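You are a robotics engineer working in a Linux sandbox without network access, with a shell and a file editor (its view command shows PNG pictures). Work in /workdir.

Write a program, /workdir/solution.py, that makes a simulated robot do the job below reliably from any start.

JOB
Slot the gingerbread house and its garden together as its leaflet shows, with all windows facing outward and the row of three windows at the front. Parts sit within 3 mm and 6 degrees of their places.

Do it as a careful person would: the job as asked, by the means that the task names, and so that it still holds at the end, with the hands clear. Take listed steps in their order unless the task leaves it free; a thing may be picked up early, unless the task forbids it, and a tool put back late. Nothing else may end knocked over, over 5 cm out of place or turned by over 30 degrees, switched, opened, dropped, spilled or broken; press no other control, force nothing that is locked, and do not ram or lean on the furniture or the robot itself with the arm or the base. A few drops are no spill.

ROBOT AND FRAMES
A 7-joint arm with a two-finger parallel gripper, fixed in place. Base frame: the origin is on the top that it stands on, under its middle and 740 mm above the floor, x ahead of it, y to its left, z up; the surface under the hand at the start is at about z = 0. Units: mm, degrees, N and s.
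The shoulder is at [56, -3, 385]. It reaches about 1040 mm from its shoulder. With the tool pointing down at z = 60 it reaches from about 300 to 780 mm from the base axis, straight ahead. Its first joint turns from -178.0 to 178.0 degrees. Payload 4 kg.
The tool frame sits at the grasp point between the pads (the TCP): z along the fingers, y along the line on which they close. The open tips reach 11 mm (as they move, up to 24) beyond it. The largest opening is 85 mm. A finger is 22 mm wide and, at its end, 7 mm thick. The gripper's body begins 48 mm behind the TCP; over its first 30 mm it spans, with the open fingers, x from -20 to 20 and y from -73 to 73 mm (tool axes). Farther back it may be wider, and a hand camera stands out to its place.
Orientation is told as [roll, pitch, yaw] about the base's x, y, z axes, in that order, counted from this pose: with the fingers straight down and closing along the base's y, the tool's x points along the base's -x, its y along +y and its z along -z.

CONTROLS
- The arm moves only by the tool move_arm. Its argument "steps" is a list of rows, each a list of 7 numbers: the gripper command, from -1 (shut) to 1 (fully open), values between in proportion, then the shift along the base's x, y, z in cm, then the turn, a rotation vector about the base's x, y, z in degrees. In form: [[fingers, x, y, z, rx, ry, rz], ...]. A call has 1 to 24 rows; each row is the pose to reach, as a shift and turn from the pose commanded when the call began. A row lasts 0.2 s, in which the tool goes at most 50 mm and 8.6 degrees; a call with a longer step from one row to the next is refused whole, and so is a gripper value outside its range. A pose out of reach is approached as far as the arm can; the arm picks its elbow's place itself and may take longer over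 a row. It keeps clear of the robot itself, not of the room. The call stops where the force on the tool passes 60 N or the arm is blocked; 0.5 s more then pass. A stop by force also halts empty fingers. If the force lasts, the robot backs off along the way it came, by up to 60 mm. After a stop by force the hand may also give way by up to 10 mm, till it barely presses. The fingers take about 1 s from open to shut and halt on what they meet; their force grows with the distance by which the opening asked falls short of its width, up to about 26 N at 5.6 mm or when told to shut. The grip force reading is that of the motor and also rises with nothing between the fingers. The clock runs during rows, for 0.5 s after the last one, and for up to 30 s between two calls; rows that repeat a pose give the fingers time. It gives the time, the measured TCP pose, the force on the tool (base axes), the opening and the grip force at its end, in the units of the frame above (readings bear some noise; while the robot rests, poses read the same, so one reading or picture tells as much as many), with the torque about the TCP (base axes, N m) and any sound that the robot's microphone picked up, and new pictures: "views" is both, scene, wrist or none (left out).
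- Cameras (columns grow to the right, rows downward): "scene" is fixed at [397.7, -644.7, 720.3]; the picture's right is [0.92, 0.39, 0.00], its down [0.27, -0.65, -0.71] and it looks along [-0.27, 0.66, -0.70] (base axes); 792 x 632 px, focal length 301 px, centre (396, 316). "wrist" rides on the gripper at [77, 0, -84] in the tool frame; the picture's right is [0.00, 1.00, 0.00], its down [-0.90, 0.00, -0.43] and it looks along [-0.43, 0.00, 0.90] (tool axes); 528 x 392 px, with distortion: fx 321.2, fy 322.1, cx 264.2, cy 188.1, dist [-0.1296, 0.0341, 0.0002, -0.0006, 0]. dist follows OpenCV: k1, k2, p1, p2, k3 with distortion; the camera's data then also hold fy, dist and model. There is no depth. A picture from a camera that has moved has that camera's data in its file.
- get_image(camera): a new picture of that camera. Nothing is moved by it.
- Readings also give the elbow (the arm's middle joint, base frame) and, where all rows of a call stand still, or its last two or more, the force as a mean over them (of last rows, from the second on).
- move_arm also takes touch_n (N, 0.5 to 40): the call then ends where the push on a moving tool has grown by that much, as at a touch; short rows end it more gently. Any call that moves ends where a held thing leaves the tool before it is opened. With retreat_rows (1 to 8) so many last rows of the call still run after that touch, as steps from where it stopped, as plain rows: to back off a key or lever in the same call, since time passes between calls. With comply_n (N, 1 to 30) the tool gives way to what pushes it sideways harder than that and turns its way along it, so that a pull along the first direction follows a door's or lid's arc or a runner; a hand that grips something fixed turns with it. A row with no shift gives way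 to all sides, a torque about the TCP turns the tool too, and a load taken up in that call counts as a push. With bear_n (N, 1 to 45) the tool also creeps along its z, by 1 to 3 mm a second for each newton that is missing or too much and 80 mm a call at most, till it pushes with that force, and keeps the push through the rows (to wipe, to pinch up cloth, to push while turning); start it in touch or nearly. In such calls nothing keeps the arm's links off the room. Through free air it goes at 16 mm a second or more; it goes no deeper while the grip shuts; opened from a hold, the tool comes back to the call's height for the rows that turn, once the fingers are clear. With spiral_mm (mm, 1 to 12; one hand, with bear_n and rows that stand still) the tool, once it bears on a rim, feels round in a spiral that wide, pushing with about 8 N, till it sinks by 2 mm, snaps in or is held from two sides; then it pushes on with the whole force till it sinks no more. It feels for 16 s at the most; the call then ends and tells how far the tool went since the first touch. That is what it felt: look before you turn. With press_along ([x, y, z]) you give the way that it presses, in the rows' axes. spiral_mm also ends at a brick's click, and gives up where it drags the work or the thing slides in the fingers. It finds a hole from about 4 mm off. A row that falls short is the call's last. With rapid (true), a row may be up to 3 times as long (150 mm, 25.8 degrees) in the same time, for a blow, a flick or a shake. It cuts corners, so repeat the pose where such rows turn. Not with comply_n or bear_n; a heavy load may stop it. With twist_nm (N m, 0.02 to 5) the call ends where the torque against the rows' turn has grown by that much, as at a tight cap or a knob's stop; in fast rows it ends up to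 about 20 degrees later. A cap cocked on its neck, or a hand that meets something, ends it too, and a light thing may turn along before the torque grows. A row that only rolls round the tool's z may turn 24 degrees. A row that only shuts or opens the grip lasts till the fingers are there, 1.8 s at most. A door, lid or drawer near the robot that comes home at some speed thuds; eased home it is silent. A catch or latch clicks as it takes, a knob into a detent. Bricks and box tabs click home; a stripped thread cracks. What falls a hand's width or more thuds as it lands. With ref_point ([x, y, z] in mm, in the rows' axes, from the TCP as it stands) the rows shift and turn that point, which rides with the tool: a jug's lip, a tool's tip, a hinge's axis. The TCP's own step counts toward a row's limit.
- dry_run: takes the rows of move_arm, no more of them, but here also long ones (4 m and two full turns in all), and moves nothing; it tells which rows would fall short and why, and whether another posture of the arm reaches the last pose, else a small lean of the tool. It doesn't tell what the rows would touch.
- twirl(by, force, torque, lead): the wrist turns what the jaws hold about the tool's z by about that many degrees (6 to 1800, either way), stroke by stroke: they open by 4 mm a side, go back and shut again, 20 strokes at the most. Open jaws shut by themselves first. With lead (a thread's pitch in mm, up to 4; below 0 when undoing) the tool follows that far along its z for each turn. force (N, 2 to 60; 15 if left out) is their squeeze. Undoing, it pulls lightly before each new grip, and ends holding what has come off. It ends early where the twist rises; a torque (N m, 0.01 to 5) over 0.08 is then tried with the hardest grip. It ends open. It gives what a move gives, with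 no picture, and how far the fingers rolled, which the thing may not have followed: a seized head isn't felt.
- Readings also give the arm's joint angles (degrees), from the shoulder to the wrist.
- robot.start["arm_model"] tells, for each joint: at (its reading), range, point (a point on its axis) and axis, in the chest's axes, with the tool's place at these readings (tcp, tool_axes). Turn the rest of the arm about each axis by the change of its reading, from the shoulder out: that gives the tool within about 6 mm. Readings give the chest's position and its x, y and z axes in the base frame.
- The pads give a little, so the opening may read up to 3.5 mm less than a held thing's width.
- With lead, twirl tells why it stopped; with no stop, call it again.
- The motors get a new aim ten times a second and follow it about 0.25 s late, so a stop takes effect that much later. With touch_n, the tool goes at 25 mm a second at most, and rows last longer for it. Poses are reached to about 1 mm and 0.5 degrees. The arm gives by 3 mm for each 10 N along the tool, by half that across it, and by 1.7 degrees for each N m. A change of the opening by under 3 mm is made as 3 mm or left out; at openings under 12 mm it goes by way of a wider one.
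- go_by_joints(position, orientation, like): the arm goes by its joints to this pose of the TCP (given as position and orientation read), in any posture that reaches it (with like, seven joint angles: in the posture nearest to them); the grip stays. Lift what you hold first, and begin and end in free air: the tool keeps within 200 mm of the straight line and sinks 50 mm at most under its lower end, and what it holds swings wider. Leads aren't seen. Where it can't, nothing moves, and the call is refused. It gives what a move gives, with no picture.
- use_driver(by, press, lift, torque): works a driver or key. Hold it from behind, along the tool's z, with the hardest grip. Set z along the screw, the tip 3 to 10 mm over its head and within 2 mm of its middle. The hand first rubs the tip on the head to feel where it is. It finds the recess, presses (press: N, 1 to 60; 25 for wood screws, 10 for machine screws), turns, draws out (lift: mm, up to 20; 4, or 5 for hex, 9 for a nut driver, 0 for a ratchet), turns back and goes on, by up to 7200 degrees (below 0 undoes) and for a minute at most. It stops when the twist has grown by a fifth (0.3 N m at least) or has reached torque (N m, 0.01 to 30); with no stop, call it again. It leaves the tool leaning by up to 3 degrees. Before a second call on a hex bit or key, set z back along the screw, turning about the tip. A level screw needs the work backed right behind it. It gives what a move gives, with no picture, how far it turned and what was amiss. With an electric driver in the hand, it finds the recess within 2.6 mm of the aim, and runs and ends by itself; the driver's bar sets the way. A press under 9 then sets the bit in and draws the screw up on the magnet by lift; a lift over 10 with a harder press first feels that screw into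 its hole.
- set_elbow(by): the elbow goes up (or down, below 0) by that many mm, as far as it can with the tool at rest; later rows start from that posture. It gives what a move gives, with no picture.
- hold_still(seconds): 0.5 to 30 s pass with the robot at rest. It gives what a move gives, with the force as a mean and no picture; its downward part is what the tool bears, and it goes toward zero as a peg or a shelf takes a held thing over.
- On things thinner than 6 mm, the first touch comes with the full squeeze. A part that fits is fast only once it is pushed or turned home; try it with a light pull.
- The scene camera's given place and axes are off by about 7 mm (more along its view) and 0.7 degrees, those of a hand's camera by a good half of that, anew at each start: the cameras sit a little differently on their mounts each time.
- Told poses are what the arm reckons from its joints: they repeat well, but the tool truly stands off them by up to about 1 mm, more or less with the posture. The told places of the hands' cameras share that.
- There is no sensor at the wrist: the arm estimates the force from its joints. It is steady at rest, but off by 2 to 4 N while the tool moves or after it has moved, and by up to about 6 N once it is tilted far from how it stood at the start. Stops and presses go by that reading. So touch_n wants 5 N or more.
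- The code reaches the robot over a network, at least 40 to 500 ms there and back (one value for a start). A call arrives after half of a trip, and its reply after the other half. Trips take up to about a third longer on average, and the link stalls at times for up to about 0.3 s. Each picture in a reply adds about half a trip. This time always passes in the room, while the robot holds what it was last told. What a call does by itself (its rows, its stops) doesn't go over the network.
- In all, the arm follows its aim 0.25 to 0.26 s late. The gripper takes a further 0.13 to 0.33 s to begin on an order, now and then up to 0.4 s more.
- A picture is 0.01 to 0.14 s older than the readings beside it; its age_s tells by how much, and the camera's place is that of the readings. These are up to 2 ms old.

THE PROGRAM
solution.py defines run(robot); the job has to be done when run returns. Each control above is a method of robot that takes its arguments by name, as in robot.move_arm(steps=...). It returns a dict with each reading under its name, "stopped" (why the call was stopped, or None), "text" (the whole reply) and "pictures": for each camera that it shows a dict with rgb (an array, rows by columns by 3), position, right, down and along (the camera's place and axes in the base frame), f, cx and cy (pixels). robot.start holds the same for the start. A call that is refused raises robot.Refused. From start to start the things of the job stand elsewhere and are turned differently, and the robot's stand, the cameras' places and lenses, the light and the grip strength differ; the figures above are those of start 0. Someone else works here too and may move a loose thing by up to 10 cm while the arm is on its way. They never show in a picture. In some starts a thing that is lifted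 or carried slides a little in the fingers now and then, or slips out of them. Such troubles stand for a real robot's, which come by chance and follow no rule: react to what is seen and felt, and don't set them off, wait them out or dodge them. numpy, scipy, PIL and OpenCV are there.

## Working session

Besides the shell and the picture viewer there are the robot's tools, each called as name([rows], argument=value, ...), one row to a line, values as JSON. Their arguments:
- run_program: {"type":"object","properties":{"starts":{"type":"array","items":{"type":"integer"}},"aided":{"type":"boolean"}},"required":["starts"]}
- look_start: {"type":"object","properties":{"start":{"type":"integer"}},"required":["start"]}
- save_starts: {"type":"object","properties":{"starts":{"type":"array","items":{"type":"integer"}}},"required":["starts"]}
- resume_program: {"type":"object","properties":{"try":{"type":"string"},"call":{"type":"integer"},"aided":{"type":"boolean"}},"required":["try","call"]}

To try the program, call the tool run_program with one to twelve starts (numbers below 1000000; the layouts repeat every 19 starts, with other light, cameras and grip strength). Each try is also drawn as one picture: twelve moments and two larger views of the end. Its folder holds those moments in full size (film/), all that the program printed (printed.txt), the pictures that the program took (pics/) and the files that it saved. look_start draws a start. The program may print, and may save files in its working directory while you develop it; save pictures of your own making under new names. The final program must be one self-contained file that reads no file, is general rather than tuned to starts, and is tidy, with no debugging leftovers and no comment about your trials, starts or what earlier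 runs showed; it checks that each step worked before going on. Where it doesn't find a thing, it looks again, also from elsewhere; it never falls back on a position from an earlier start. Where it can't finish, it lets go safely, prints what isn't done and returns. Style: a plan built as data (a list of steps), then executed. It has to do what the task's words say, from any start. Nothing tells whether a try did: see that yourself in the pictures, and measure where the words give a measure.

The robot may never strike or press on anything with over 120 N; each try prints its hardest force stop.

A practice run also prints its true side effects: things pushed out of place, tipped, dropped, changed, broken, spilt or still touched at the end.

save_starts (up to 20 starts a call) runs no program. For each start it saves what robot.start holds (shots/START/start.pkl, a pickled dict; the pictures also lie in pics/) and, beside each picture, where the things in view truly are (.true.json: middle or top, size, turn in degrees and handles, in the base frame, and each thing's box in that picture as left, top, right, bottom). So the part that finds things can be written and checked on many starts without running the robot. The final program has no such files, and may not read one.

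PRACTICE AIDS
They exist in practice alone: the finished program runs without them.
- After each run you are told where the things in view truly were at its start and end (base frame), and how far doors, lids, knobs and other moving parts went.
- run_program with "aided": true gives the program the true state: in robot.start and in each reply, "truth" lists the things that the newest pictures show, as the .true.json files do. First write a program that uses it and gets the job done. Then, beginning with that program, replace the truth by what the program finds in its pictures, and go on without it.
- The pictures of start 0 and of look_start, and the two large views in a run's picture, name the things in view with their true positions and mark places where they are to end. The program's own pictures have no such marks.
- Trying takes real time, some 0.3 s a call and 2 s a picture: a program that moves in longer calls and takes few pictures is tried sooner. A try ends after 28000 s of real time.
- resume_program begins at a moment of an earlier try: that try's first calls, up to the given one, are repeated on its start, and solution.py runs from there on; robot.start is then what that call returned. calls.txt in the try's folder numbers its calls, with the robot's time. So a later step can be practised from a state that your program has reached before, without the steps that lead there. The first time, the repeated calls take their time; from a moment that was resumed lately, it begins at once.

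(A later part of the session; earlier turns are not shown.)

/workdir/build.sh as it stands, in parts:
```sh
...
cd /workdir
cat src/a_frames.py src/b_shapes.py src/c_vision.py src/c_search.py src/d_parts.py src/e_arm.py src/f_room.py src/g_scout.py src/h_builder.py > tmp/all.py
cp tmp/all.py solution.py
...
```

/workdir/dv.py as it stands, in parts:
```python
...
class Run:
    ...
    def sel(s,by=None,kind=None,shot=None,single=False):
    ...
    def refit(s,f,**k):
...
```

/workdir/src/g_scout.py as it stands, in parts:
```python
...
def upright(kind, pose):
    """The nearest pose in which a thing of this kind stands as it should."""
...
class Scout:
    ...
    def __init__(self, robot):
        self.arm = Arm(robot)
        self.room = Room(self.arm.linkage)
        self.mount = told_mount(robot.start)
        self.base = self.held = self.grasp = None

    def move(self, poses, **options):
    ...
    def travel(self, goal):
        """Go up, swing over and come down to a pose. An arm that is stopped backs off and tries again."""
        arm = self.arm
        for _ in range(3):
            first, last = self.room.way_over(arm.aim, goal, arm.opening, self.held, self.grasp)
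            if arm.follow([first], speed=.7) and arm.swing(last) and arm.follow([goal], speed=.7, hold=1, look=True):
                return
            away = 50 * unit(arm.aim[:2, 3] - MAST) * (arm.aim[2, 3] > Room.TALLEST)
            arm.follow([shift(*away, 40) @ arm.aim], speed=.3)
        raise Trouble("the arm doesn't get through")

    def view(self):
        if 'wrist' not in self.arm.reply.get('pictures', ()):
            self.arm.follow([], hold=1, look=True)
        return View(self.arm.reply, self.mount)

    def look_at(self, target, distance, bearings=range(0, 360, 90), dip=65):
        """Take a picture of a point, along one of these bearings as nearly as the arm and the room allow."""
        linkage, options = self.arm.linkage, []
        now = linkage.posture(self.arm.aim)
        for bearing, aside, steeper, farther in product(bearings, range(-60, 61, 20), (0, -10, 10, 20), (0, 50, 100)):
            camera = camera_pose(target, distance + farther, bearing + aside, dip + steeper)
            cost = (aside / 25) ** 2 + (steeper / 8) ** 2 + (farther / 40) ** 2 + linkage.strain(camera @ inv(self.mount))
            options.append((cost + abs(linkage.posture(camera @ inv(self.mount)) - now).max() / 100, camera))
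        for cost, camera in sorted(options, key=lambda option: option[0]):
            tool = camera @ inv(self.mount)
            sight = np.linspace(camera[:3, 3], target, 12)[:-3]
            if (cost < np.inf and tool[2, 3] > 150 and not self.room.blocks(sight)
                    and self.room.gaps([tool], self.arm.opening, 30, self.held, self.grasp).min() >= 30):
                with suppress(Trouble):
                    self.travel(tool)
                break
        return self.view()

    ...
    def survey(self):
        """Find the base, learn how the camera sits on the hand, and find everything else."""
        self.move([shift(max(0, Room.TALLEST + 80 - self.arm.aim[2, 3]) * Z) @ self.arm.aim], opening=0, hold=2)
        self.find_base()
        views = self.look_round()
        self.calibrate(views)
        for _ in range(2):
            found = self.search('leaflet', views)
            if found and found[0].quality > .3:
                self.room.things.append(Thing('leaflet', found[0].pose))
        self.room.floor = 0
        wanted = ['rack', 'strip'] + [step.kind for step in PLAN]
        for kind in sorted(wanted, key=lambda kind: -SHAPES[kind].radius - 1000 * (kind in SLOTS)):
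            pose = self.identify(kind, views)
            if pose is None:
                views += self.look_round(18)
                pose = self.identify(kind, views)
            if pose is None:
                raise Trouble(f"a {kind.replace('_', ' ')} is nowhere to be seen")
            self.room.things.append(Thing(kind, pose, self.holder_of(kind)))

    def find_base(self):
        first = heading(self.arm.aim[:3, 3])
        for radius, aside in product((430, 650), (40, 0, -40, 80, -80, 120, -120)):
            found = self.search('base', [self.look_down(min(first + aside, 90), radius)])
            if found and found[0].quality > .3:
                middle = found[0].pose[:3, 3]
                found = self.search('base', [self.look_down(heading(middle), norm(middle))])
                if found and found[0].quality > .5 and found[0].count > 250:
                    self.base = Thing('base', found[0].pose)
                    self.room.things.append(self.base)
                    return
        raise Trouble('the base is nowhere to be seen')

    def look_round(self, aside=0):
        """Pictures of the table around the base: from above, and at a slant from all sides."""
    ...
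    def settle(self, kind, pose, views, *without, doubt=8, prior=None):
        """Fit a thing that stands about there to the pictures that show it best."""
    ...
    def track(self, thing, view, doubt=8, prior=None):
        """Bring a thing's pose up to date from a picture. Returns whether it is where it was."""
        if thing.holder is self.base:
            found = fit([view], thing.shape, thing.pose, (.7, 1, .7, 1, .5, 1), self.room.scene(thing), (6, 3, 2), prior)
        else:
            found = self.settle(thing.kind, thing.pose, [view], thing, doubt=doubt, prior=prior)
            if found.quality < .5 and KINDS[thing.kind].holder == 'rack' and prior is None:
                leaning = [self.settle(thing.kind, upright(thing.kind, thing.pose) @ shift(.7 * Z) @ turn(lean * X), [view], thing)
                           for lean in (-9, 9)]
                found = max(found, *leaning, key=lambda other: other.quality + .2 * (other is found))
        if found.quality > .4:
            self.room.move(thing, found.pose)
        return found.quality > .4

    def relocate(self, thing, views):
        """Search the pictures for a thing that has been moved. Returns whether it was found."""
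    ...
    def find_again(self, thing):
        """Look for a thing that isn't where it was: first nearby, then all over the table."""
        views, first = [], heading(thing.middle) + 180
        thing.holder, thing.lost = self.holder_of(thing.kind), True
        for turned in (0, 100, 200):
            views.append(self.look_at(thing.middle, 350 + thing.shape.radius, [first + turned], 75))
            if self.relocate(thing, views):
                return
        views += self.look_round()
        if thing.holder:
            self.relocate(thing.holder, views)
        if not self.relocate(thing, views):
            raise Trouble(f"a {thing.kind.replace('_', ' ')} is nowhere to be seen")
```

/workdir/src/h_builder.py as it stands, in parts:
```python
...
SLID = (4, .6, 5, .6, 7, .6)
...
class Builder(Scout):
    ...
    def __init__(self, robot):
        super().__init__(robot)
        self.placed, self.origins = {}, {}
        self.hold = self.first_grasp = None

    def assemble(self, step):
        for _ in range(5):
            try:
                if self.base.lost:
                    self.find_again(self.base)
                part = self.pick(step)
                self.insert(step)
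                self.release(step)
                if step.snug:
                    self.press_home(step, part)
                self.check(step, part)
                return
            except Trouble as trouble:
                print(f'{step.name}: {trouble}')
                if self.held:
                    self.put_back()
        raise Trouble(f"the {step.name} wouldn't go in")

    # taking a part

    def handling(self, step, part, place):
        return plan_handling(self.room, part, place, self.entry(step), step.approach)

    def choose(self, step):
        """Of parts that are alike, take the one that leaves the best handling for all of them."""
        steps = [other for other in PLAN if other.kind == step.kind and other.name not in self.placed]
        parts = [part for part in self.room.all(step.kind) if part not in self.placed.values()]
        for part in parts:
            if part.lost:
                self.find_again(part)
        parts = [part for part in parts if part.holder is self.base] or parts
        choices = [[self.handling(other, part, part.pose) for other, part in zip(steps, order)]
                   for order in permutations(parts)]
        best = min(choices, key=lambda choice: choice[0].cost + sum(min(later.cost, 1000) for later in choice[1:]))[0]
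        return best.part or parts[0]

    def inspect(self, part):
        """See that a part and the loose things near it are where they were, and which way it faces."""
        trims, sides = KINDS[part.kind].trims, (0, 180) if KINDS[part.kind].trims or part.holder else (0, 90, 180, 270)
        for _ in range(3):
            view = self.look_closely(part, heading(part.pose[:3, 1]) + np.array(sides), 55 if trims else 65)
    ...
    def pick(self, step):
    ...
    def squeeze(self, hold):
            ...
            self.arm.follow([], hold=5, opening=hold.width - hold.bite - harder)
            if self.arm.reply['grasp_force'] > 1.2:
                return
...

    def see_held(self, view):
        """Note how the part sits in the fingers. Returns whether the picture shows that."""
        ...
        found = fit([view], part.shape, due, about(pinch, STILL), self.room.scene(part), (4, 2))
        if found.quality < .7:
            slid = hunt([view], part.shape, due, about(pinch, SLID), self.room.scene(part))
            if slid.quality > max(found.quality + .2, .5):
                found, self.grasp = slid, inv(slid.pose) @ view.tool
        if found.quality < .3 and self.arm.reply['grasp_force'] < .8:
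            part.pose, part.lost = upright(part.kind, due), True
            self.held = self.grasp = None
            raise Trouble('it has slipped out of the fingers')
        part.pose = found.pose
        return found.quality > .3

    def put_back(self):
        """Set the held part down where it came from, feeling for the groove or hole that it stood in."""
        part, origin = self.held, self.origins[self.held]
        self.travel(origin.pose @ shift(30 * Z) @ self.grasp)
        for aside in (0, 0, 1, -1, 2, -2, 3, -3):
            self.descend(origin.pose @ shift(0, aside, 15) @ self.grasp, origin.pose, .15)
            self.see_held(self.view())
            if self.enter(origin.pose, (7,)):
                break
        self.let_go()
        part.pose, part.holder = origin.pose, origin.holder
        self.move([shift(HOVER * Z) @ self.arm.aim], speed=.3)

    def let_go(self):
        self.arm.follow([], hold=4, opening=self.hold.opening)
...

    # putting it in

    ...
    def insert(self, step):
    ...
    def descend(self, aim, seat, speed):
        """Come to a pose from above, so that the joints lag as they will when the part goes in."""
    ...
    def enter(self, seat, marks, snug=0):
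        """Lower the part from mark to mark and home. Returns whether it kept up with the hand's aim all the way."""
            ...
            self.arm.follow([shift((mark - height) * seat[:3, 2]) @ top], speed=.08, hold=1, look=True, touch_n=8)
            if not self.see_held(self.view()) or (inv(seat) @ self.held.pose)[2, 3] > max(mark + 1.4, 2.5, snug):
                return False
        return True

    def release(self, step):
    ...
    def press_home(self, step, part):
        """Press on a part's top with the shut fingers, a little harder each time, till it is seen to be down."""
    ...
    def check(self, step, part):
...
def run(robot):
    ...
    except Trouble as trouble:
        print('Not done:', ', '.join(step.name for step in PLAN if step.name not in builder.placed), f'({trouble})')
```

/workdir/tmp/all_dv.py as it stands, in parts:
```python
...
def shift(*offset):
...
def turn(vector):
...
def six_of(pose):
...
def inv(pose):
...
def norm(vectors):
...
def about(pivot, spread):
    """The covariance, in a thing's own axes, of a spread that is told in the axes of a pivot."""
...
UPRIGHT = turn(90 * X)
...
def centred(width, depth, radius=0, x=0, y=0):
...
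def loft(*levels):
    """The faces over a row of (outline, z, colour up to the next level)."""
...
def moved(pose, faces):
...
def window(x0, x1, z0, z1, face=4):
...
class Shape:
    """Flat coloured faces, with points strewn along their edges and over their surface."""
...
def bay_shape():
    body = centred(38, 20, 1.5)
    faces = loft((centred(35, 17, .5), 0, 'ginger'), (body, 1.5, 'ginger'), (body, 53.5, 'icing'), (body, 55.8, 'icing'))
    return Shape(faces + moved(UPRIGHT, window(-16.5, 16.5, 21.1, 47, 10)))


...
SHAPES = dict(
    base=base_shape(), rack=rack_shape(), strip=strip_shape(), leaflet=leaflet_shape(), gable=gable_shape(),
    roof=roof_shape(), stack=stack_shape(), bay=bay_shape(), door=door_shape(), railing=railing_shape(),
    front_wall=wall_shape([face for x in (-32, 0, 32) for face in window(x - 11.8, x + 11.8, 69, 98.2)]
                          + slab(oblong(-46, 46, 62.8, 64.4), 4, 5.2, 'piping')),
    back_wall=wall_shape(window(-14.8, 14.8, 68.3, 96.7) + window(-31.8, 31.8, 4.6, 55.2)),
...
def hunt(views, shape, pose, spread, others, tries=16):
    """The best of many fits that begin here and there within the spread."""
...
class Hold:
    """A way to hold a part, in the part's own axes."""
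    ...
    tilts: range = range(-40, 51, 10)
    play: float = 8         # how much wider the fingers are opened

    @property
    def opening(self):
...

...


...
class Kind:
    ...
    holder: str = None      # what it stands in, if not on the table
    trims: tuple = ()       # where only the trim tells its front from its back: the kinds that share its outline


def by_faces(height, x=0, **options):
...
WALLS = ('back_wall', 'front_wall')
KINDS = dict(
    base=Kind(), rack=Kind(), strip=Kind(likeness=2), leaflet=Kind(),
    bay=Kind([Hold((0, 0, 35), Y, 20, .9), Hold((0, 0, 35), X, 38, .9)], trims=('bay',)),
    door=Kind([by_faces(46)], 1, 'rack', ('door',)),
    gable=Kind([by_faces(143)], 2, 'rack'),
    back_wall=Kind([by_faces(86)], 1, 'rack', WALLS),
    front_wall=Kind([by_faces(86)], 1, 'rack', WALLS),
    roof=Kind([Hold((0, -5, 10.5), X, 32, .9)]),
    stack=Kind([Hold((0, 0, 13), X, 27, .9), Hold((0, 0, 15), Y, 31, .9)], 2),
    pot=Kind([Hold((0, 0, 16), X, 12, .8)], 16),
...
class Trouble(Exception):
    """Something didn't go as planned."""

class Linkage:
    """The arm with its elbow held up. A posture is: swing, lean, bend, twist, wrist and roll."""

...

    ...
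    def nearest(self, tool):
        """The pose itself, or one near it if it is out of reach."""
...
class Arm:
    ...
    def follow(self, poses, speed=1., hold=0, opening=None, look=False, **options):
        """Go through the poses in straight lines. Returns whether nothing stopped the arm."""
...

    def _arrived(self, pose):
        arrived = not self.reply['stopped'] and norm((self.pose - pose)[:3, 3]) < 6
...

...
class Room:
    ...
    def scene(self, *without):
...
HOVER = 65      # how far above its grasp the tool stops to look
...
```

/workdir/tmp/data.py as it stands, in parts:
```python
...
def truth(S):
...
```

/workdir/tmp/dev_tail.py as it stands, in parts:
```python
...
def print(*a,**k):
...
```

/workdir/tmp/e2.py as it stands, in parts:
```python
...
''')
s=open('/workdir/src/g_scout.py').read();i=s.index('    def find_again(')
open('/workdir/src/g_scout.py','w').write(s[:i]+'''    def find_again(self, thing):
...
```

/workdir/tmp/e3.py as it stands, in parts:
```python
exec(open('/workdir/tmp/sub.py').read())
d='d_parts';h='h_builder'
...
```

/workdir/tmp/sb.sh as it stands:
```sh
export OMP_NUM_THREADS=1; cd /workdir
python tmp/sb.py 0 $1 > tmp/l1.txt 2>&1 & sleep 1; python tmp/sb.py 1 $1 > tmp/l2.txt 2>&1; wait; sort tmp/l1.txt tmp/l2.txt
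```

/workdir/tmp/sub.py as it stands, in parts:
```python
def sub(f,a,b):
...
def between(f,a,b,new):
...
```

```bash
cd /workdir; cat > tmp/t3.py <<'E'
exec(open('/workdir/tmp/data.py').read())
import collections
def bay(col,w=(-16.5,16.5,21.1,47)):
    body = centred(38, 20, 1.5)
    faces = loft((centred(35, 17, .5), 0, col), (body, 1.5, col), (body, 53.5, 'icing'), (body, 55.8, 'icing'))
    return Shape(faces + moved(UPRIGHT, window(*w, 10)))
M=dict(old=SHAPES['bay'],a=bay('crust'),b=bay('crust',(-16.5,16.5,21.1,47.7)),c=bay('crust',(-16.5,16.5,21.1,46.3)))
Q=collections.defaultdict(list)
for n in sys.argv[1:]:
    R=Run(n);T=[p for k,p in truth(R.S[:19]) if k=='bay'];seen=collections.Counter()
    for f in R.sel(kind='bay'):
        if f['spans']==(10,4,2): continue
        cls=f['by']+str(min(2,len(f['shots'])))
        if f['by']=='settle':
            e=min([six_of(inv(p)@f['pose']) for p in T],key=lambda e:norm(e[:2]));y=abs((e[5]+180)%360-180)
            cls+='T' if norm(e[:2])<4 and y<10 else 'yaw' if norm(e[:2])<6 else 'F'
        seen[cls]+=1
        if seen[cls]>14: continue
        Q[cls].append([R.refit(f,shape=s).quality for s in M.values()])
        if len(R._v)>40: R._v.clear()
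for k in sorted(Q):
    a=np.array(Q[k]);print(f'{k:12s}',len(a),*[f'{m}:'+'/'.join(f'{x*100:.0f}' for x in np.percentile(a[:,i],(0,10,50,100))) for i,m in enumerate(M)])
E
export OMP_NUM_THREADS=1; (python tmp/t3.py 023_start{24,34,19,21,29} 020_start15 019_start11 > tmp/l1.txt 2>&1 &  python tmp/t3.py 023_start{31,32,36,37} 019_start{3,9,4} > tmp/l2.txt 2>&1; wait); cat tmp/l1.txt; echo; cat tmp/l2.txt
```

```text
check1       5 old:76/77/87/89 a:77/78/85/91 b:90/91/92/92 c:89/90/92/92
see_held1    41 old:59/63/85/99 a:65/70/86/100 b:64/69/86/100 c:65/70/87/100
see_placed1  3 old:86/87/89/92 a:92/92/94/95 b:91/92/94/95 c:91/92/94/95
settle1T     15 old:67/73/89/94 a:88/90/94/100 b:88/91/94/100 c:88/90/94/100
settle1yaw   3 old:60/61/68/76 a:92/92/93/94 b:92/92/93/94 c:92/92/93/93
settle2F     3 old:4/5/8/21 a:9/9/10/26 b:9/9/10/27 c:8/9/10/26
settle2T     10 old:34/46/58/82 a:43/56/89/99 b:41/59/87/99 c:38/61/89/99
settle2yaw   15 old:10/11/44/75 a:16/20/54/91 b:16/20/55/89 c:16/20/62/90
track1       14 old:71/83/87/89 a:80/83/87/93 b:80/82/87/93 c:80/82/87/90

check1       2 old:89/89/90/91 a:93/93/93/93 b:92/92/93/94 c:93/93/93/94
see_held1    54 old:76/80/89/99 a:73/81/91/100 b:73/85/91/100 c:73/84/91/100
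see_placed1  4 old:87/88/90/92 a:88/90/94/95 b:93/93/93/95 c:93/93/93/95
settle1T     19 old:62/63/88/95 a:83/87/94/100 b:83/89/95/100 c:84/89/94/100
settle2F     1 old:12/12/12/12 a:19/19/19/19 b:19/19/19/19 c:19/19/19/19
settle2T     8 old:53/54/61/91 a:31/34/91/99 b:30/31/91/99 c:30/66/91/99
settle2yaw   15 old:8/19/39/66 a:16/22/49/92 b:15/23/49/92 c:16/22/49/92
```

```bash
cd /workdir; cat > tmp/e1.py <<'E'
exec(open('/workdir/tmp/sub.py').read())
sub('b_shapes',"(centred(35, 17, .5), 0, 'ginger'), (body, 1.5, 'ginger')","(centred(35, 17, .5), 0, 'crust'), (body, 1.5, 'crust')")
sub('b_shapes',"window(-16.5, 16.5, 21.1, 47, 10)","window(-16.5, 16.5, 21.1, 47.3, 10)")
# holds
sub('d_parts',"    play: float = 8         # how much wider the fingers are opened\n","    play: float = 8         # how much wider the fingers are opened\n    force: float = 1.1      # the least grip force that keeps it from turning\n")
sub('d_parts',"Hold((0, -5, 10.5), X, 32, .9)]","Hold((0, -5, 10.5), X, 32, .9, force=1.35)]")
sub('d_parts',"    trims: tuple = ()       # where","    squarish: bool = False  # whether it can be mistaken for itself turned by a quarter\n    trims: tuple = ()       # where")
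sub('d_parts',"Hold((0, 0, 15), Y, 31, .9)], 2),","Hold((0, 0, 15), Y, 31, .9)], 2, squarish=True),")
sub('d_parts',"1, 'rack', ('door',)),","1, 'rack', trims=('door',)),")
sub('d_parts',"    back_wall=Kind([by_faces(86)], 1, 'rack', WALLS),\n    front_wall=Kind([by_faces(86)], 1, 'rack', WALLS),","    back_wall=Kind([by_faces(86)], 1, 'rack', trims=WALLS),\n    front_wall=Kind([by_faces(86)], 1, 'rack', trims=WALLS),")
# arm
sub('e_arm','''class Linkage:''','''class Missing(Trouble):
    """A thing can't be found anywhere."""

    def __init__(self, kind):
        super().__init__(f"a {kind.replace('_', ' ')} is nowhere to be seen")


class Linkage:''')
sub('e_arm','''    def _arrived(self, pose):''','''    def grip_force(self):
        """A weak grip is lost in the noise of one reading, so it is read several times."""
        forces = [self.reply['grasp_force']]
        while len(forces) < 5 and np.mean(forces) < 2.2:
            self.follow([], hold=1)
            forces.append(self.reply['grasp_force'])
        return np.mean(forces)

    def _arrived(self, pose):''')
# scout
sub('g_scout','''                return
            away = 50''','''                return
            self.check_grip()
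            away = 50''')
sub('g_scout','''    def view(self):''','''    def check_grip(self):
        """Feel whether the part is still in the fingers."""
        part = self.held
        if part and self.arm.grip_force() < .5:
            part.pose, part.lost = upright(part.kind, self.arm.pose @ inv(self.grasp)), True
            self.let_go()
            self.arm.follow([shift(HOVER * Z) @ self.arm.aim], speed=.3)
            raise Trouble('it has slipped out of the fingers')

    def let_go(self):
        self.arm.follow([], hold=4, opening=self.hold.opening)
        self.held = self.grasp = None

    def view(self):''')
sub('g_scout',"        self.base = self.held = self.grasp = None","        self.base = self.held = self.hold = self.grasp = None")
sub('g_scout','''                with suppress(Trouble):
                    self.travel(tool)''','''                with suppress(Trouble):
                    self.travel(tool)''')
sub('g_scout','''                raise Trouble(f"a {kind.replace('_', ' ')} is nowhere to be seen")''','''                raise Missing(kind)''')
sub('g_scout',"raise Trouble('the base is nowhere to be seen')","raise Missing('base')")
sub('g_scout','''                found = max(found, *leaning, key=lambda other: other.quality + .2 * (other is found))
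''','''                found = max(found, *leaning, key=lambda other: other.quality + .2 * (other is found))
            if KINDS[thing.kind].squarish and prior is None:
                turned = self.settle(thing.kind, found.pose @ turn(90 * Z), [view], thing)
                found = max(found, turned, key=lambda other: other.quality)
''')
s=open('/workdir/src/g_scout.py').read();i=s.index("        views += self.look_round()\n        if thing.holder:")
open('/workdir/src/g_scout.py','w').write(s[:i]+'''        for aside in (0, 18):
            views += self.look_round(aside)
            if thing.holder:
                self.relocate(thing.holder, views)
            if self.relocate(thing, views):
                return
        raise Missing(thing.kind)

''')
# builder
sub('h_builder',"        self.hold = self.first_grasp = None","        self.first_grasp = None")
between('h_builder',"            try:\n                if self.base.lost:","    # taking a part",'''            try:
                self.put_back()
                if self.base.lost:
                    self.find_again(self.base)
                part = self.pick(step)
                self.insert(step)
                self.release(step)
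                if step.snug:
                    self.press_home(step, part)
                self.check(step, part)
                return
            except Missing:
                raise
            except Trouble as trouble:
                print(f'{step.name}: {trouble}')
        raise Trouble(f"the {step.name} wouldn't go in")

    def withdraw(self):
        """Set down what the hand still holds, and lift it clear."""
        for _ in range(2):
            with suppress(Trouble):
                self.put_back()
        self.arm.follow([self.arm.linkage.nearest(shift(HOVER * Z) @ self.arm.aim)], speed=.3)

''')
sub('h_builder',"            if self.arm.reply['grasp_force'] > 1.2:","            if self.arm.grip_force() > hold.force:")
between('h_builder',"        if found.quality < .7:\n            slid = hunt","    # putting it in",'''        if found.quality < .7:
            slid = hunt([view], part.shape, due, about(pinch, SLID), self.room.scene(part))
            if slid.quality > max(found.quality + .2, .5):
                found, self.grasp = slid, inv(slid.pose) @ view.tool
            if found is slid or found.quality < .5:
                self.check_grip()
        part.pose = found.pose
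        return found.quality > .3

    def put_back(self):
        """Set a held part down where it came from, feeling for the groove or hole that it stood in."""
        if not self.held:
            return
        part, origin = self.held, self.origins[self.held]
        self.travel(origin.pose @ shift(30 * Z) @ self.grasp)
        for aside in (0, 0, 1, -1, 2, -2, 3, -3) if origin.holder else (0, 0):
            self.descend(origin.pose @ shift(0, aside, 15) @ self.grasp, origin.pose, .15)
            self.see_held(self.view())
            if self.enter(origin.pose, (7,)):
                break
        self.let_go()
        part.pose, part.holder = origin.pose, origin.holder
        self.move([shift(HOVER * Z) @ self.arm.aim], speed=.3)

''')
sub('h_builder','''            if not self.see_held(self.view()) or (inv(seat) @ self.held.pose)[2, 3] > max(mark + 1.4, 2.5, snug):
                return False''','''            seen, off = self.see_held(self.view()), six_of(inv(seat) @ self.held.pose)
            if not seen or off[2] > max(mark + 1.4, 2.5, snug) or norm(off[3:5]) > 6:
                return False''')
sub('h_builder',"f'({trouble})')\n","f'({trouble})')\n    builder.withdraw()\n")
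E
python tmp/e1.py; ./build.sh dev; tail -12 src/h_builder.py
```

```text
        self.placed[step.name] = part


def run(robot):
    builder = Builder(robot)
    try:
        builder.survey()
        for step in PLAN:
            builder.assemble(step)
    except Trouble as trouble:
        print('Not done:', ', '.join(step.name for step in PLAN if step.name not in builder.placed), f'({trouble})')
    builder.withdraw()
```

```bash
cd /workdir; cp -r src tmp/src_ctx9a
```

```text
(no output)
```

run_program(starts=[40,41,42,43,44,45,46,47,48,49,50,51], aided=true)

```text
start 40: the program ran to its end; ended at 190 s after 81 calls; force stops 0; side effects: gb bay is still touched; picture: runs/024_start40/film.png
truly, at the start (base frame, mm): gingerbread base middle [410.0, -156.0, 12.0], turned 40.0 degrees; gingerbread gable middle [6.0, -352.0, 95.0], turned 49.0 degrees; gingerbread gable middle [108.0, -234.0, 95.0], turned 49.0 degrees; gingerbread front wall middle [76.0, -416.0, 60.0], turned 49.0 degrees; gingerbread back wall middle [181.0, -295.0, 60.0], turned 49.0 degrees; gingerbread roof middle [570.0, 52.0, 14.0], turned 45.0 degrees; chimney stack middle [669.0, -91.0, 15.0], turned 5.0 degrees; wafer chimney pot middle [767.0, 81.0, 15.0], turned 8.0 degrees; biscuit railing middle [188.0, -539.0, 24.0], turned 49.0 degrees; gingerbread roof middle [522.0, 141.0, 14.0], turned -137.0 degrees; chimney stack middle [624.0, -42.0, 15.0], turned -103.0 degrees; wafer chimney pot middle [757.0, -17.0, 15.0], turned 78.0 degrees; biscuit railing middle [254.0, -463.0, 24.0], turned 49.0 degrees; iced biscuit door middle [319.0, -388.0, 39.0], turned 49.0 degrees; gingerbread bay window middle [674.0, 32.0, 28.0], turned 91.0 degrees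; tree trunk biscuit middle [161.0, -456.0, 43.0], turned 49.0 degrees
truly, at the end (base frame, mm): gingerbread base middle [410.0, -156.0, 12.0], turned 40.0 degrees; gingerbread gable middle [6.0, -352.0, 95.0], turned 49.0 degrees; gingerbread gable middle [108.0, -234.0, 95.0], turned 49.0 degrees; gingerbread front wall middle [76.0, -416.0, 60.0], turned 49.0 degrees; gingerbread back wall middle [181.0, -295.0, 60.0], turned 49.0 degrees; chimney stack middle [669.0, -91.0, 15.0], turned 5.0 degrees; wafer chimney pot middle [767.0, 81.0, 15.0], turned 8.0 degrees; biscuit railing middle [188.0, -539.0, 24.0], turned 49.0 degrees; gingerbread roof middle [522.0, 141.0, 14.0], turned -137.0 degrees; chimney stack middle [624.0, -42.0, 15.0], turned -103.0 degrees; wafer chimney pot middle [757.0, -17.0, 15.0], turned 78.0 degrees; biscuit railing middle [254.0, -463.0, 24.0], turned 49.0 degrees; iced biscuit door middle [319.0, -388.0, 39.0], turned 49.0 degrees; gingerbread bay window middle [410.0, -187.0, 85.0], turned 40.0 degrees; tree trunk biscuit middle [161.0, -456.0, 43.0], turned 49.0 degrees; tree crown biscuit middle [233.0, -373.0, 34.0], turned 49.0 degrees
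Traceback (most recent call last):
  File "solution.py", line 1737, in run
    try: _run(r)
         ~~~~^^^
  File "solution.py", line 1658, in run
    builder.assemble(step)
    ~~~~~~~~~~~~~~~~^^^^^^
  File "solution.py", line 1731, in _asm
    try: _as(s,step)
         ~~~^^^^^^^^
  File "solution.py", line 1357, in assemble
    self.insert(step)
    ~~~~~~~~~~~^^^^^^
  File "solution.py", line 1571, in insert
    seat, pose = self.measure(step)
                 ~~~~~~~~~~~~^^^^^^
  File "solution.py", line 1565, in measure
    self.see_seat(step, view)
    ~~~~~~~~~~~~~^^^^^^^^^^^^
  File "solution.py", line 1697, in new
    try: o=old(s,*a,**k)
           ~~~^^^^^^^^^^
  File "solution.py", line 1548, in see_seat
    base = fit([view], self.base.shape, self.base.pose, (1.5, 1.5, .5, .15, .15, .4), self.room.scene(self.base, *hosts),
TypeError: fit() got an unexpected keyword argument 'riders'
placed 0 calls 80 pics 26 sim 189.8 real 332 cpu 42

start 41: the program ran to its end; ended at 216 s after 93 calls; force stops 0; side effects: gb bay is still touched; picture: runs/024_start41/film.png
truly, at the start (base frame, mm): gingerbread base middle [177.0, 387.0, 12.0], turned 134.0 degrees; gingerbread gable middle [397.0, -13.0, 95.0], turned 145.0 degrees; gingerbread gable middle [269.0, 77.0, 95.0], turned 145.0 degrees; gingerbread front wall middle [453.0, 63.0, 60.0], turned 145.0 degrees; gingerbread back wall middle [323.0, 156.0, 60.0], turned 145.0 degrees; gingerbread roof middle [-17.0, 635.0, 14.0], turned 48.0 degrees; chimney stack middle [50.0, 506.0, 15.0], turned 27.0 degrees; wafer chimney pot middle [48.0, 752.0, 15.0], turned 22.0 degrees; biscuit railing middle [565.0, 186.0, 24.0], turned 145.0 degrees; gingerbread roof middle [-88.0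, 454.0, 14.0], turned 133.0 degrees; chimney stack middle [342.0, 462.0, 15.0], turned 10.0 degrees; wafer chimney pot middle [-22.0, 730.0, 15.0], turned 98.0 degrees; biscuit railing middle [483.0, 244.0, 24.0], turned 145.0 degrees; iced biscuit door middle [402.0, 302.0, 39.0], turned 145.0 degrees; gingerbread bay window middle [-67.0, 751.0, 28.0], turned 28.0 degrees; tree trunk biscuit middle [485.0, 151.0, 43.0], turned 145.0 degrees
truly, at the end (base frame, mm): gingerbread base middle [177.0, 387.0, 12.0], turned 134.0 degrees; gingerbread gable middle [397.0, -13.0, 95.0], turned 145.0 degrees; gingerbread gable middle [269.0, 77.0, 95.0], turned 145.0 degrees; gingerbread front wall middle [453.0, 63.0, 60.0], turned 145.0 degrees; gingerbread back wall middle [323.0, 156.0, 60.0], turned 145.0 degrees; gingerbread roof middle [-17.0, 635.0, 14.0], turned 48.0 degrees; chimney stack middle [50.0, 506.0, 15.0], turned 27.0 degrees; wafer chimney pot middle [48.0, 752.0, 15.0], turned 22.0 degrees; gingerbread roof middle [-88.0, 454.0, 14.0], turned 133.0 degrees; wafer chimney pot middle [-22.0, 730.0, 15.0], turned 98.0 degrees; biscuit railing middle [483.0, 244.0, 24.0], turned 145.0 degrees; gingerbread bay window middle [210.0, 389.0, 84.0], turned 134.0 degrees; tree trunk biscuit middle [485.0, 151.0, 43.0], turned 145.0 degrees; tree crown biscuit middle [395.0, 215.0, 34.0], turned 145.0 degrees; liquorice lamp post middle [-212.0, 596.0, 55.0], turned 138.0 degrees; marzipan post box middle [-7.0, 766.0, 26.0], turned 139.0 degrees
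Traceback (most recent call last):
  File "solution.py", line 1737, in run
    try: _run(r)
         ~~~~^^^
  File "solution.py", line 1658, in run
    builder.assemble(step)
    ~~~~~~~~~~~~~~~~^^^^^^
  File "solution.py", line 1731, in _asm
    try: _as(s,step)
         ~~~^^^^^^^^
  File "solution.py", line 1357, in assemble
    self.insert(step)
    ~~~~~~~~~~~^^^^^^
  File "solution.py", line 1571, in insert
    seat, pose = self.measure(step)
                 ~~~~~~~~~~~~^^^^^^
  File "solution.py", line 1565, in measure
    self.see_seat(step, view)
    ~~~~~~~~~~~~~^^^^^^^^^^^^
  File "solution.py", line 1697, in new
    try: o=old(s,*a,**k)
           ~~~^^^^^^^^^^
  File "solution.py", line 1548, in see_seat
    base = fit([view], self.base.shape, self.base.pose, (1.5, 1.5, .5, .15, .15, .4), self.room.scene(self.base, *hosts),
TypeError: fit() got an unexpected keyword argument 'riders'
placed 0 calls 88 pics 26 sim 216.1 real 358 cpu 43

start 42: the program ran to its end; ended at 202 s after 91 calls; force stops 0; side effects: gb bay is still touched; picture: runs/024_start42/film.png
truly, at the start (base frame, mm): gingerbread base middle [392.0, -131.0, 12.0], turned 45.0 degrees; gingerbread gable middle [8.0, -287.0, 95.0], turned 31.0 degrees; gingerbread gable middle [143.0, -207.0, 95.0], turned 31.0 degrees; gingerbread front wall middle [55.0, -369.0, 60.0], turned 31.0 degrees; gingerbread back wall middle [193.0, -288.0, 60.0], turned 31.0 degrees; gingerbread roof middle [577.0, -56.0, 14.0], turned -43.0 degrees; chimney stack middle [767.0, -8.0, 15.0], turned -157.0 degrees; wafer chimney pot middle [725.0, 165.0, 15.0], turned -77.0 degrees; biscuit railing middle [123.0, -521.0, 24.0], turned 31.0 degrees; gingerbread roof middle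 [492.0, 130.0, 14.0], turned 29.0 degrees; chimney stack middle [661.0, 13.0, 15.0], turned 134.0 degrees; wafer chimney pot middle [562.0, 332.0, 15.0], turned 119.0 degrees; biscuit railing middle [208.0, -470.0, 24.0], turned 31.0 degrees; iced biscuit door middle [294.0, -419.0, 39.0], turned 31.0 degrees; gingerbread bay window middle [605.0, 45.0, 28.0], turned 89.0 degrees; tree trunk biscuit middle [123.0, -434.0, 43.0], turned 31.0 degrees
truly, at the end (base frame, mm): gingerbread base middle [392.0, -131.0, 12.0], turned 45.0 degrees; gingerbread gable middle [8.0, -287.0, 95.0], turned 31.0 degrees; gingerbread gable middle [143.0, -207.0, 95.0], turned 31.0 degrees; gingerbread front wall middle [55.0, -369.0, 60.0], turned 31.0 degrees; gingerbread back wall middle [193.0, -288.0, 60.0], turned 31.0 degrees; gingerbread roof middle [577.0, -56.0, 14.0], turned -43.0 degrees; chimney stack middle [767.0, -8.0, 15.0], turned -157.0 degrees; wafer chimney pot middle [725.0, 165.0, 15.0], turned -77.0 degrees; biscuit railing middle [123.0, -521.0, 24.0], turned 31.0 degrees; gingerbread roof middle [492.0, 130.0, 14.0], turned 29.0 degrees; chimney stack middle [661.0, 13.0, 15.0], turned 134.0 degrees; wafer chimney pot middle [562.0, 332.0, 15.0], turned 119.0 degrees; biscuit railing middle [208.0, -470.0, 24.0], turned 31.0 degrees; iced biscuit door middle [294.0, -419.0, 39.0], turned 31.0 degrees; gingerbread bay window middle [395.0, -163.0, 85.0], turned 45.0 degrees; tree trunk biscuit middle [123.0, -434.0, 43.0], turned 31.0 degrees
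Traceback (most recent call last):
  File "solution.py", line 1737, in run
    try: _run(r)
         ~~~~^^^
  File "solution.py", line 1658, in run
    builder.assemble(step)
    ~~~~~~~~~~~~~~~~^^^^^^
  File "solution.py", line 1731, in _asm
    try: _as(s,step)
         ~~~^^^^^^^^
  File "solution.py", line 1357, in assemble
    self.insert(step)
    ~~~~~~~~~~~^^^^^^
  File "solution.py", line 1571, in insert
    seat, pose = self.measure(step)
                 ~~~~~~~~~~~~^^^^^^
  File "solution.py", line 1565, in measure
    self.see_seat(step, view)
    ~~~~~~~~~~~~~^^^^^^^^^^^^
  File "solution.py", line 1697, in new
    try: o=old(s,*a,**k)
           ~~~^^^^^^^^^^
  File "solution.py", line 1548, in see_seat
    base = fit([view], self.base.shape, self.base.pose, (1.5, 1.5, .5, .15, .15, .4), self.room.scene(self.base, *hosts),
TypeError: fit() got an unexpected keyword argument 'riders'
placed 0 calls 87 pics 25 sim 201.4 real 343 cpu 43

start 43: the program ran to its end; ended at 229 s after 92 calls; force stops 0; side effects: gb bay is still touched; picture: runs/024_start43/film.png
truly, at the start (base frame, mm): gingerbread base middle [124.0, 420.0, 12.0], turned 135.0 degrees; gingerbread gable middle [311.0, 34.0, 95.0], turned 133.0 degrees; gingerbread gable middle [204.0, 147.0, 95.0], turned 133.0 degrees; gingerbread front wall middle [381.0, 97.0, 60.0], turned 133.0 degrees; gingerbread back wall middle [271.0, 214.0, 60.0], turned 133.0 degrees; gingerbread roof middle [-52.0, 570.0, 14.0], turned 135.0 degrees; chimney stack middle [-114.0, 732.0, 15.0], turned -149.0 degrees; wafer chimney pot middle [-201.0, 600.0, 15.0], turned 173.0 degrees; biscuit railing middle [515.0, 196.0, 24.0], turned 133.0 degrees; gingerbread roof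 middle [-148.0, 498.0, 14.0], turned 136.0 degrees; chimney stack middle [-4.0, 635.0, 15.0], turned 143.0 degrees; wafer chimney pot middle [-154.0, 615.0, 15.0], turned -169.0 degrees; biscuit railing middle [446.0, 269.0, 24.0], turned 133.0 degrees; iced biscuit door middle [377.0, 342.0, 39.0], turned 133.0 degrees; gingerbread bay window middle [0.0, 719.0, 28.0], turned -146.0 degrees; tree trunk biscuit middle [429.0, 177.0, 43.0], turned 133.0 degrees
truly, at the end (base frame, mm): gingerbread base middle [124.0, 420.0, 12.0], turned 135.0 degrees; gingerbread gable middle [311.0, 34.0, 95.0], turned 133.0 degrees; gingerbread gable middle [204.0, 147.0, 95.0], turned 133.0 degrees; gingerbread front wall middle [381.0, 97.0, 60.0], turned 133.0 degrees; gingerbread back wall middle [271.0, 214.0, 60.0], turned 133.0 degrees; gingerbread roof middle [-52.0, 570.0, 14.0], turned 135.0 degrees; chimney stack middle [-114.0, 732.0, 15.0], turned -149.0 degrees; wafer chimney pot middle [-201.0, 600.0, 15.0], turned 173.0 degrees; biscuit railing middle [515.0, 196.0, 24.0], turned 133.0 degrees; gingerbread roof middle [-148.0, 498.0, 14.0], turned 136.0 degrees; chimney stack middle [-4.0, 635.0, 15.0], turned 143.0 degrees; wafer chimney pot middle [-154.0, 615.0, 15.0], turned -169.0 degrees; biscuit railing middle [446.0, 269.0, 24.0], turned 133.0 degrees; iced biscuit door middle [377.0, 342.0, 39.0], turned 133.0 degrees; gingerbread bay window middle [156.0, 423.0, 85.0], turned 135.0 degrees; tree trunk biscuit middle [429.0, 177.0, 43.0], turned 133.0 degrees
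Traceback (most recent call last):
  File "solution.py", line 1737, in run
    try: _run(r)
         ~~~~^^^
  File "solution.py", line 1658, in run
    builder.assemble(step)
    ~~~~~~~~~~~~~~~~^^^^^^
  File "solution.py", line 1731, in _asm
    try: _as(s,step)
         ~~~^^^^^^^^
  File "solution.py", line 1357, in assemble
    self.insert(step)
    ~~~~~~~~~~~^^^^^^
  File "solution.py", line 1571, in insert
    seat, pose = self.measure(step)
                 ~~~~~~~~~~~~^^^^^^
  File "solution.py", line 1565, in measure
    self.see_seat(step, view)
    ~~~~~~~~~~~~~^^^^^^^^^^^^
  File "solution.py", line 1697, in new
    try: o=old(s,*a,**k)
           ~~~^^^^^^^^^^
  File "solution.py", line 1548, in see_seat
    base = fit([view], self.base.shape, self.base.pose, (1.5, 1.5, .5, .15, .15, .4), self.room.scene(self.base, *hosts),
TypeError: fit() got an unexpected keyword argument 'riders'
placed 0 calls 88 pics 27 sim 228.7 real 365 cpu 43

start 44: the program ran to its end; ended at 209 s after 89 calls; force stops 0; side effects: gb bay is still touched; picture: runs/024_start44/film.png
truly, at the start (base frame, mm): gingerbread base middle [469.0, -59.0, 12.0], turned 38.0 degrees; gingerbread gable middle [73.0, -275.0, 95.0], turned 46.0 degrees; gingerbread gable middle [182.0, -163.0, 95.0], turned 46.0 degrees; gingerbread front wall middle [140.0, -342.0, 60.0], turned 46.0 degrees; gingerbread back wall middle [251.0, -227.0, 60.0], turned 46.0 degrees; gingerbread roof middle [672.0, 137.0, 14.0], turned 41.0 degrees; chimney stack middle [587.0, -193.0, 15.0], turned 115.0 degrees; wafer chimney pot middle [590.0, 372.0, 15.0], turned -40.0 degrees; biscuit railing middle [245.0, -471.0, 24.0], turned 46.0 degrees; gingerbread roof middle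 [555.0, 221.0, 14.0], turned 38.0 degrees; chimney stack middle [720.0, 70.0, 15.0], turned 66.0 degrees; wafer chimney pot middle [811.0, 31.0, 15.0], turned -172.0 degrees; biscuit railing middle [315.0, -399.0, 24.0], turned 46.0 degrees; iced biscuit door middle [384.0, -327.0, 39.0], turned 46.0 degrees; gingerbread bay window middle [812.0, 231.0, 28.0], turned 176.0 degrees; tree trunk biscuit middle [222.0, -387.0, 43.0], turned 46.0 degrees
truly, at the end (base frame, mm): gingerbread base middle [469.0, -59.0, 12.0], turned 38.0 degrees; gingerbread gable middle [73.0, -275.0, 95.0], turned 46.0 degrees; gingerbread gable middle [182.0, -163.0, 95.0], turned 46.0 degrees; gingerbread front wall middle [140.0, -342.0, 60.0], turned 46.0 degrees; gingerbread back wall middle [251.0, -227.0, 60.0], turned 46.0 degrees; gingerbread roof middle [672.0, 137.0, 14.0], turned 41.0 degrees; chimney stack middle [587.0, -193.0, 15.0], turned 115.0 degrees; wafer chimney pot middle [590.0, 372.0, 15.0], turned -40.0 degrees; biscuit railing middle [245.0, -471.0, 24.0], turned 46.0 degrees; gingerbread roof middle [555.0, 221.0, 14.0], turned 38.0 degrees; chimney stack middle [720.0, 70.0, 15.0], turned 66.0 degrees; wafer chimney pot middle [811.0, 31.0, 15.0], turned -172.0 degrees; biscuit railing middle [315.0, -399.0, 24.0], turned 46.0 degrees; iced biscuit door middle [384.0, -327.0, 39.0], turned 46.0 degrees; gingerbread bay window middle [467.0, -91.0, 85.0], turned 38.0 degrees; tree trunk biscuit middle [222.0, -387.0, 43.0], turned 46.0 degrees
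Traceback (most recent call last):
  File "solution.py", line 1737, in run
    try: _run(r)
         ~~~~^^^
  File "solution.py", line 1658, in run
    builder.assemble(step)
    ~~~~~~~~~~~~~~~~^^^^^^
  File "solution.py", line 1731, in _asm
    try: _as(s,step)
         ~~~^^^^^^^^
  File "solution.py", line 1357, in assemble
    self.insert(step)
    ~~~~~~~~~~~^^^^^^
  File "solution.py", line 1571, in insert
    seat, pose = self.measure(step)
                 ~~~~~~~~~~~~^^^^^^
  File "solution.py", line 1565, in measure
    self.see_seat(step, view)
    ~~~~~~~~~~~~~^^^^^^^^^^^^
  File "solution.py", line 1697, in new
    try: o=old(s,*a,**k)
           ~~~^^^^^^^^^^
  File "solution.py", line 1548, in see_seat
    base = fit([view], self.base.shape, self.base.pose, (1.5, 1.5, .5, .15, .15, .4), self.room.scene(self.base, *hosts),
TypeError: fit() got an unexpected keyword argument 'riders'
placed 0 calls 87 pics 25 sim 208.5 real 300 cpu 40

start 45: the program ran to its end; ended at 220 s after 107 calls; force stops 0; side effects: gb bay is still touched; picture: runs/024_start45/film.png
truly, at the start (base frame, mm): gingerbread base middle [124.0, 378.0, 12.0], turned 137.0 degrees; gingerbread gable middle [336.0, 43.0, 95.0], turned 135.0 degrees; gingerbread gable middle [226.0, 154.0, 95.0], turned 135.0 degrees; gingerbread front wall middle [405.0, 109.0, 60.0], turned 135.0 degrees; gingerbread back wall middle [292.0, 222.0, 60.0], turned 135.0 degrees; gingerbread roof middle [-52.0, 570.0, 14.0], turned 135.0 degrees; chimney stack middle [326.0, 421.0, 15.0], turned -63.0 degrees; wafer chimney pot middle [-9.0, 666.0, 15.0], turned -108.0 degrees; biscuit railing middle [536.0, 211.0, 24.0], turned 135.0 degrees; gingerbread roof middle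 [-130.0, 494.0, 14.0], turned 136.0 degrees; chimney stack middle [-148.0, 704.0, 15.0], turned 122.0 degrees; wafer chimney pot middle [-219.0, 582.0, 15.0], turned -121.0 degrees; biscuit railing middle [466.0, 282.0, 24.0], turned 135.0 degrees; iced biscuit door middle [395.0, 353.0, 39.0], turned 135.0 degrees; gingerbread bay window middle [-6.0, 744.0, 28.0], turned 112.0 degrees; tree trunk biscuit middle [451.0, 190.0, 43.0], turned 135.0 degrees
truly, at the end (base frame, mm): gingerbread base middle [124.0, 378.0, 12.0], turned 137.0 degrees; gingerbread gable middle [226.0, 154.0, 95.0], turned 135.0 degrees; gingerbread front wall middle [405.0, 109.0, 60.0], turned 135.0 degrees; gingerbread back wall middle [292.0, 222.0, 60.0], turned 135.0 degrees; gingerbread roof middle [-52.0, 570.0, 14.0], turned 135.0 degrees; chimney stack middle [326.0, 421.0, 15.0], turned -63.0 degrees; wafer chimney pot middle [-9.0, 666.0, 15.0], turned -108.0 degrees; biscuit railing middle [536.0, 211.0, 24.0], turned 135.0 degrees; gingerbread roof middle [-130.0, 494.0, 14.0], turned 136.0 degrees; chimney stack middle [-148.0, 704.0, 15.0], turned 122.0 degrees; wafer chimney pot middle [-219.0, 582.0, 15.0], turned -121.0 degrees; biscuit railing middle [466.0, 282.0, 24.0], turned 135.0 degrees; iced biscuit door middle [395.0, 353.0, 39.0], turned 135.0 degrees; gingerbread bay window middle [156.0, 382.0, 85.0], turned 138.0 degrees; tree trunk biscuit middle [451.0, 190.0, 43.0], turned 135.0 degrees; tree crown biscuit middle [374.0, 268.0, 34.0], turned 135.0 degrees
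Traceback (most recent call last):
  File "solution.py", line 1737, in run
    try: _run(r)
         ~~~~^^^
  File "solution.py", line 1658, in run
    builder.assemble(step)
    ~~~~~~~~~~~~~~~~^^^^^^
  File "solution.py", line 1731, in _asm
    try: _as(s,step)
         ~~~^^^^^^^^
  File "solution.py", line 1357, in assemble
    self.insert(step)
    ~~~~~~~~~~~^^^^^^
  File "solution.py", line 1571, in insert
    seat, pose = self.measure(step)
                 ~~~~~~~~~~~~^^^^^^
  File "solution.py", line 1565, in measure
    self.see_seat(step, view)
    ~~~~~~~~~~~~~^^^^^^^^^^^^
  File "solution.py", line 1697, in new
    try: o=old(s,*a,**k)
           ~~~^^^^^^^^^^
  File "solution.py", line 1548, in see_seat
    base = fit([view], self.base.shape, self.base.pose, (1.5, 1.5, .5, .15, .15, .4), self.room.scene(self.base, *hosts),
TypeError: fit() got an unexpected keyword argument 'riders'
placed 0 calls 102 pics 30 sim 219.9 real 361 cpu 48

start 46: the program ran to its end; ended at 247 s after 99 calls; force stops 0; side effects: gb bay is still touched; picture: runs/024_start46/film.png
truly, at the start (base frame, mm): gingerbread base middle [323.0, 291.0, 12.0], turned 82.0 degrees; gingerbread gable middle [283.0, -146.0, 95.0], turned 93.0 degrees; gingerbread gable middle [276.0, 10.0, 95.0], turned 93.0 degrees; gingerbread front wall middle [378.0, -143.0, 60.0], turned 93.0 degrees; gingerbread back wall middle [370.0, 17.0, 60.0], turned 93.0 degrees; gingerbread roof middle [428.0, 563.0, 14.0], turned -176.0 degrees; chimney stack middle [546.0, 251.0, 15.0], turned 33.0 degrees; wafer chimney pot middle [358.0, 463.0, 15.0], turned -4.0 degrees; biscuit railing middle [544.0, -156.0, 24.0], turned 93.0 degrees; gingerbread roof middle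 [236.0, 551.0, 14.0], turned 73.0 degrees; chimney stack middle [548.0, 471.0, 15.0], turned -171.0 degrees; wafer chimney pot middle [556.0, 591.0, 15.0], turned 154.0 degrees; biscuit railing middle [539.0, -56.0, 24.0], turned 93.0 degrees; iced biscuit door middle [534.0, 44.0, 39.0], turned 93.0 degrees; gingerbread bay window middle [399.0, 674.0, 28.0], turned -34.0 degrees; tree trunk biscuit middle [467.0, -114.0, 43.0], turned 93.0 degrees
truly, at the end (base frame, mm): gingerbread base middle [323.0, 291.0, 12.0], turned 82.0 degrees; gingerbread gable middle [283.0, -146.0, 95.0], turned 93.0 degrees; gingerbread gable middle [276.0, 10.0, 95.0], turned 93.0 degrees; gingerbread front wall middle [378.0, -143.0, 60.0], turned 93.0 degrees; gingerbread back wall middle [370.0, 17.0, 60.0], turned 93.0 degrees; gingerbread roof middle [428.0, 563.0, 14.0], turned -176.0 degrees; chimney stack middle [546.0, 251.0, 15.0], turned 33.0 degrees; wafer chimney pot middle [358.0, 463.0, 15.0], turned -4.0 degrees; biscuit railing middle [544.0, -156.0, 24.0], turned 93.0 degrees; gingerbread roof middle [236.0, 551.0, 14.0], turned 73.0 degrees; chimney stack middle [548.0, 471.0, 15.0], turned -171.0 degrees; wafer chimney pot middle [556.0, 591.0, 15.0], turned 154.0 degrees; biscuit railing middle [539.0, -56.0, 24.0], turned 93.0 degrees; iced biscuit door middle [534.0, 44.0, 39.0], turned 93.0 degrees; gingerbread bay window middle [343.0, 266.0, 85.0], turned 81.0 degrees; tree trunk biscuit middle [467.0, -114.0, 43.0], turned 93.0 degrees
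Traceback (most recent call last):
  File "solution.py", line 1737, in run
    try: _run(r)
         ~~~~^^^
  File "solution.py", line 1658, in run
    builder.assemble(step)
    ~~~~~~~~~~~~~~~~^^^^^^
  File "solution.py", line 1731, in _asm
    try: _as(s,step)
         ~~~^^^^^^^^
  File "solution.py", line 1357, in assemble
    self.insert(step)
    ~~~~~~~~~~~^^^^^^
  File "solution.py", line 1571, in insert
    seat, pose = self.measure(step)
                 ~~~~~~~~~~~~^^^^^^
  File "solution.py", line 1565, in measure
    self.see_seat(step, view)
    ~~~~~~~~~~~~~^^^^^^^^^^^^
  File "solution.py", line 1697, in new
    try: o=old(s,*a,**k)
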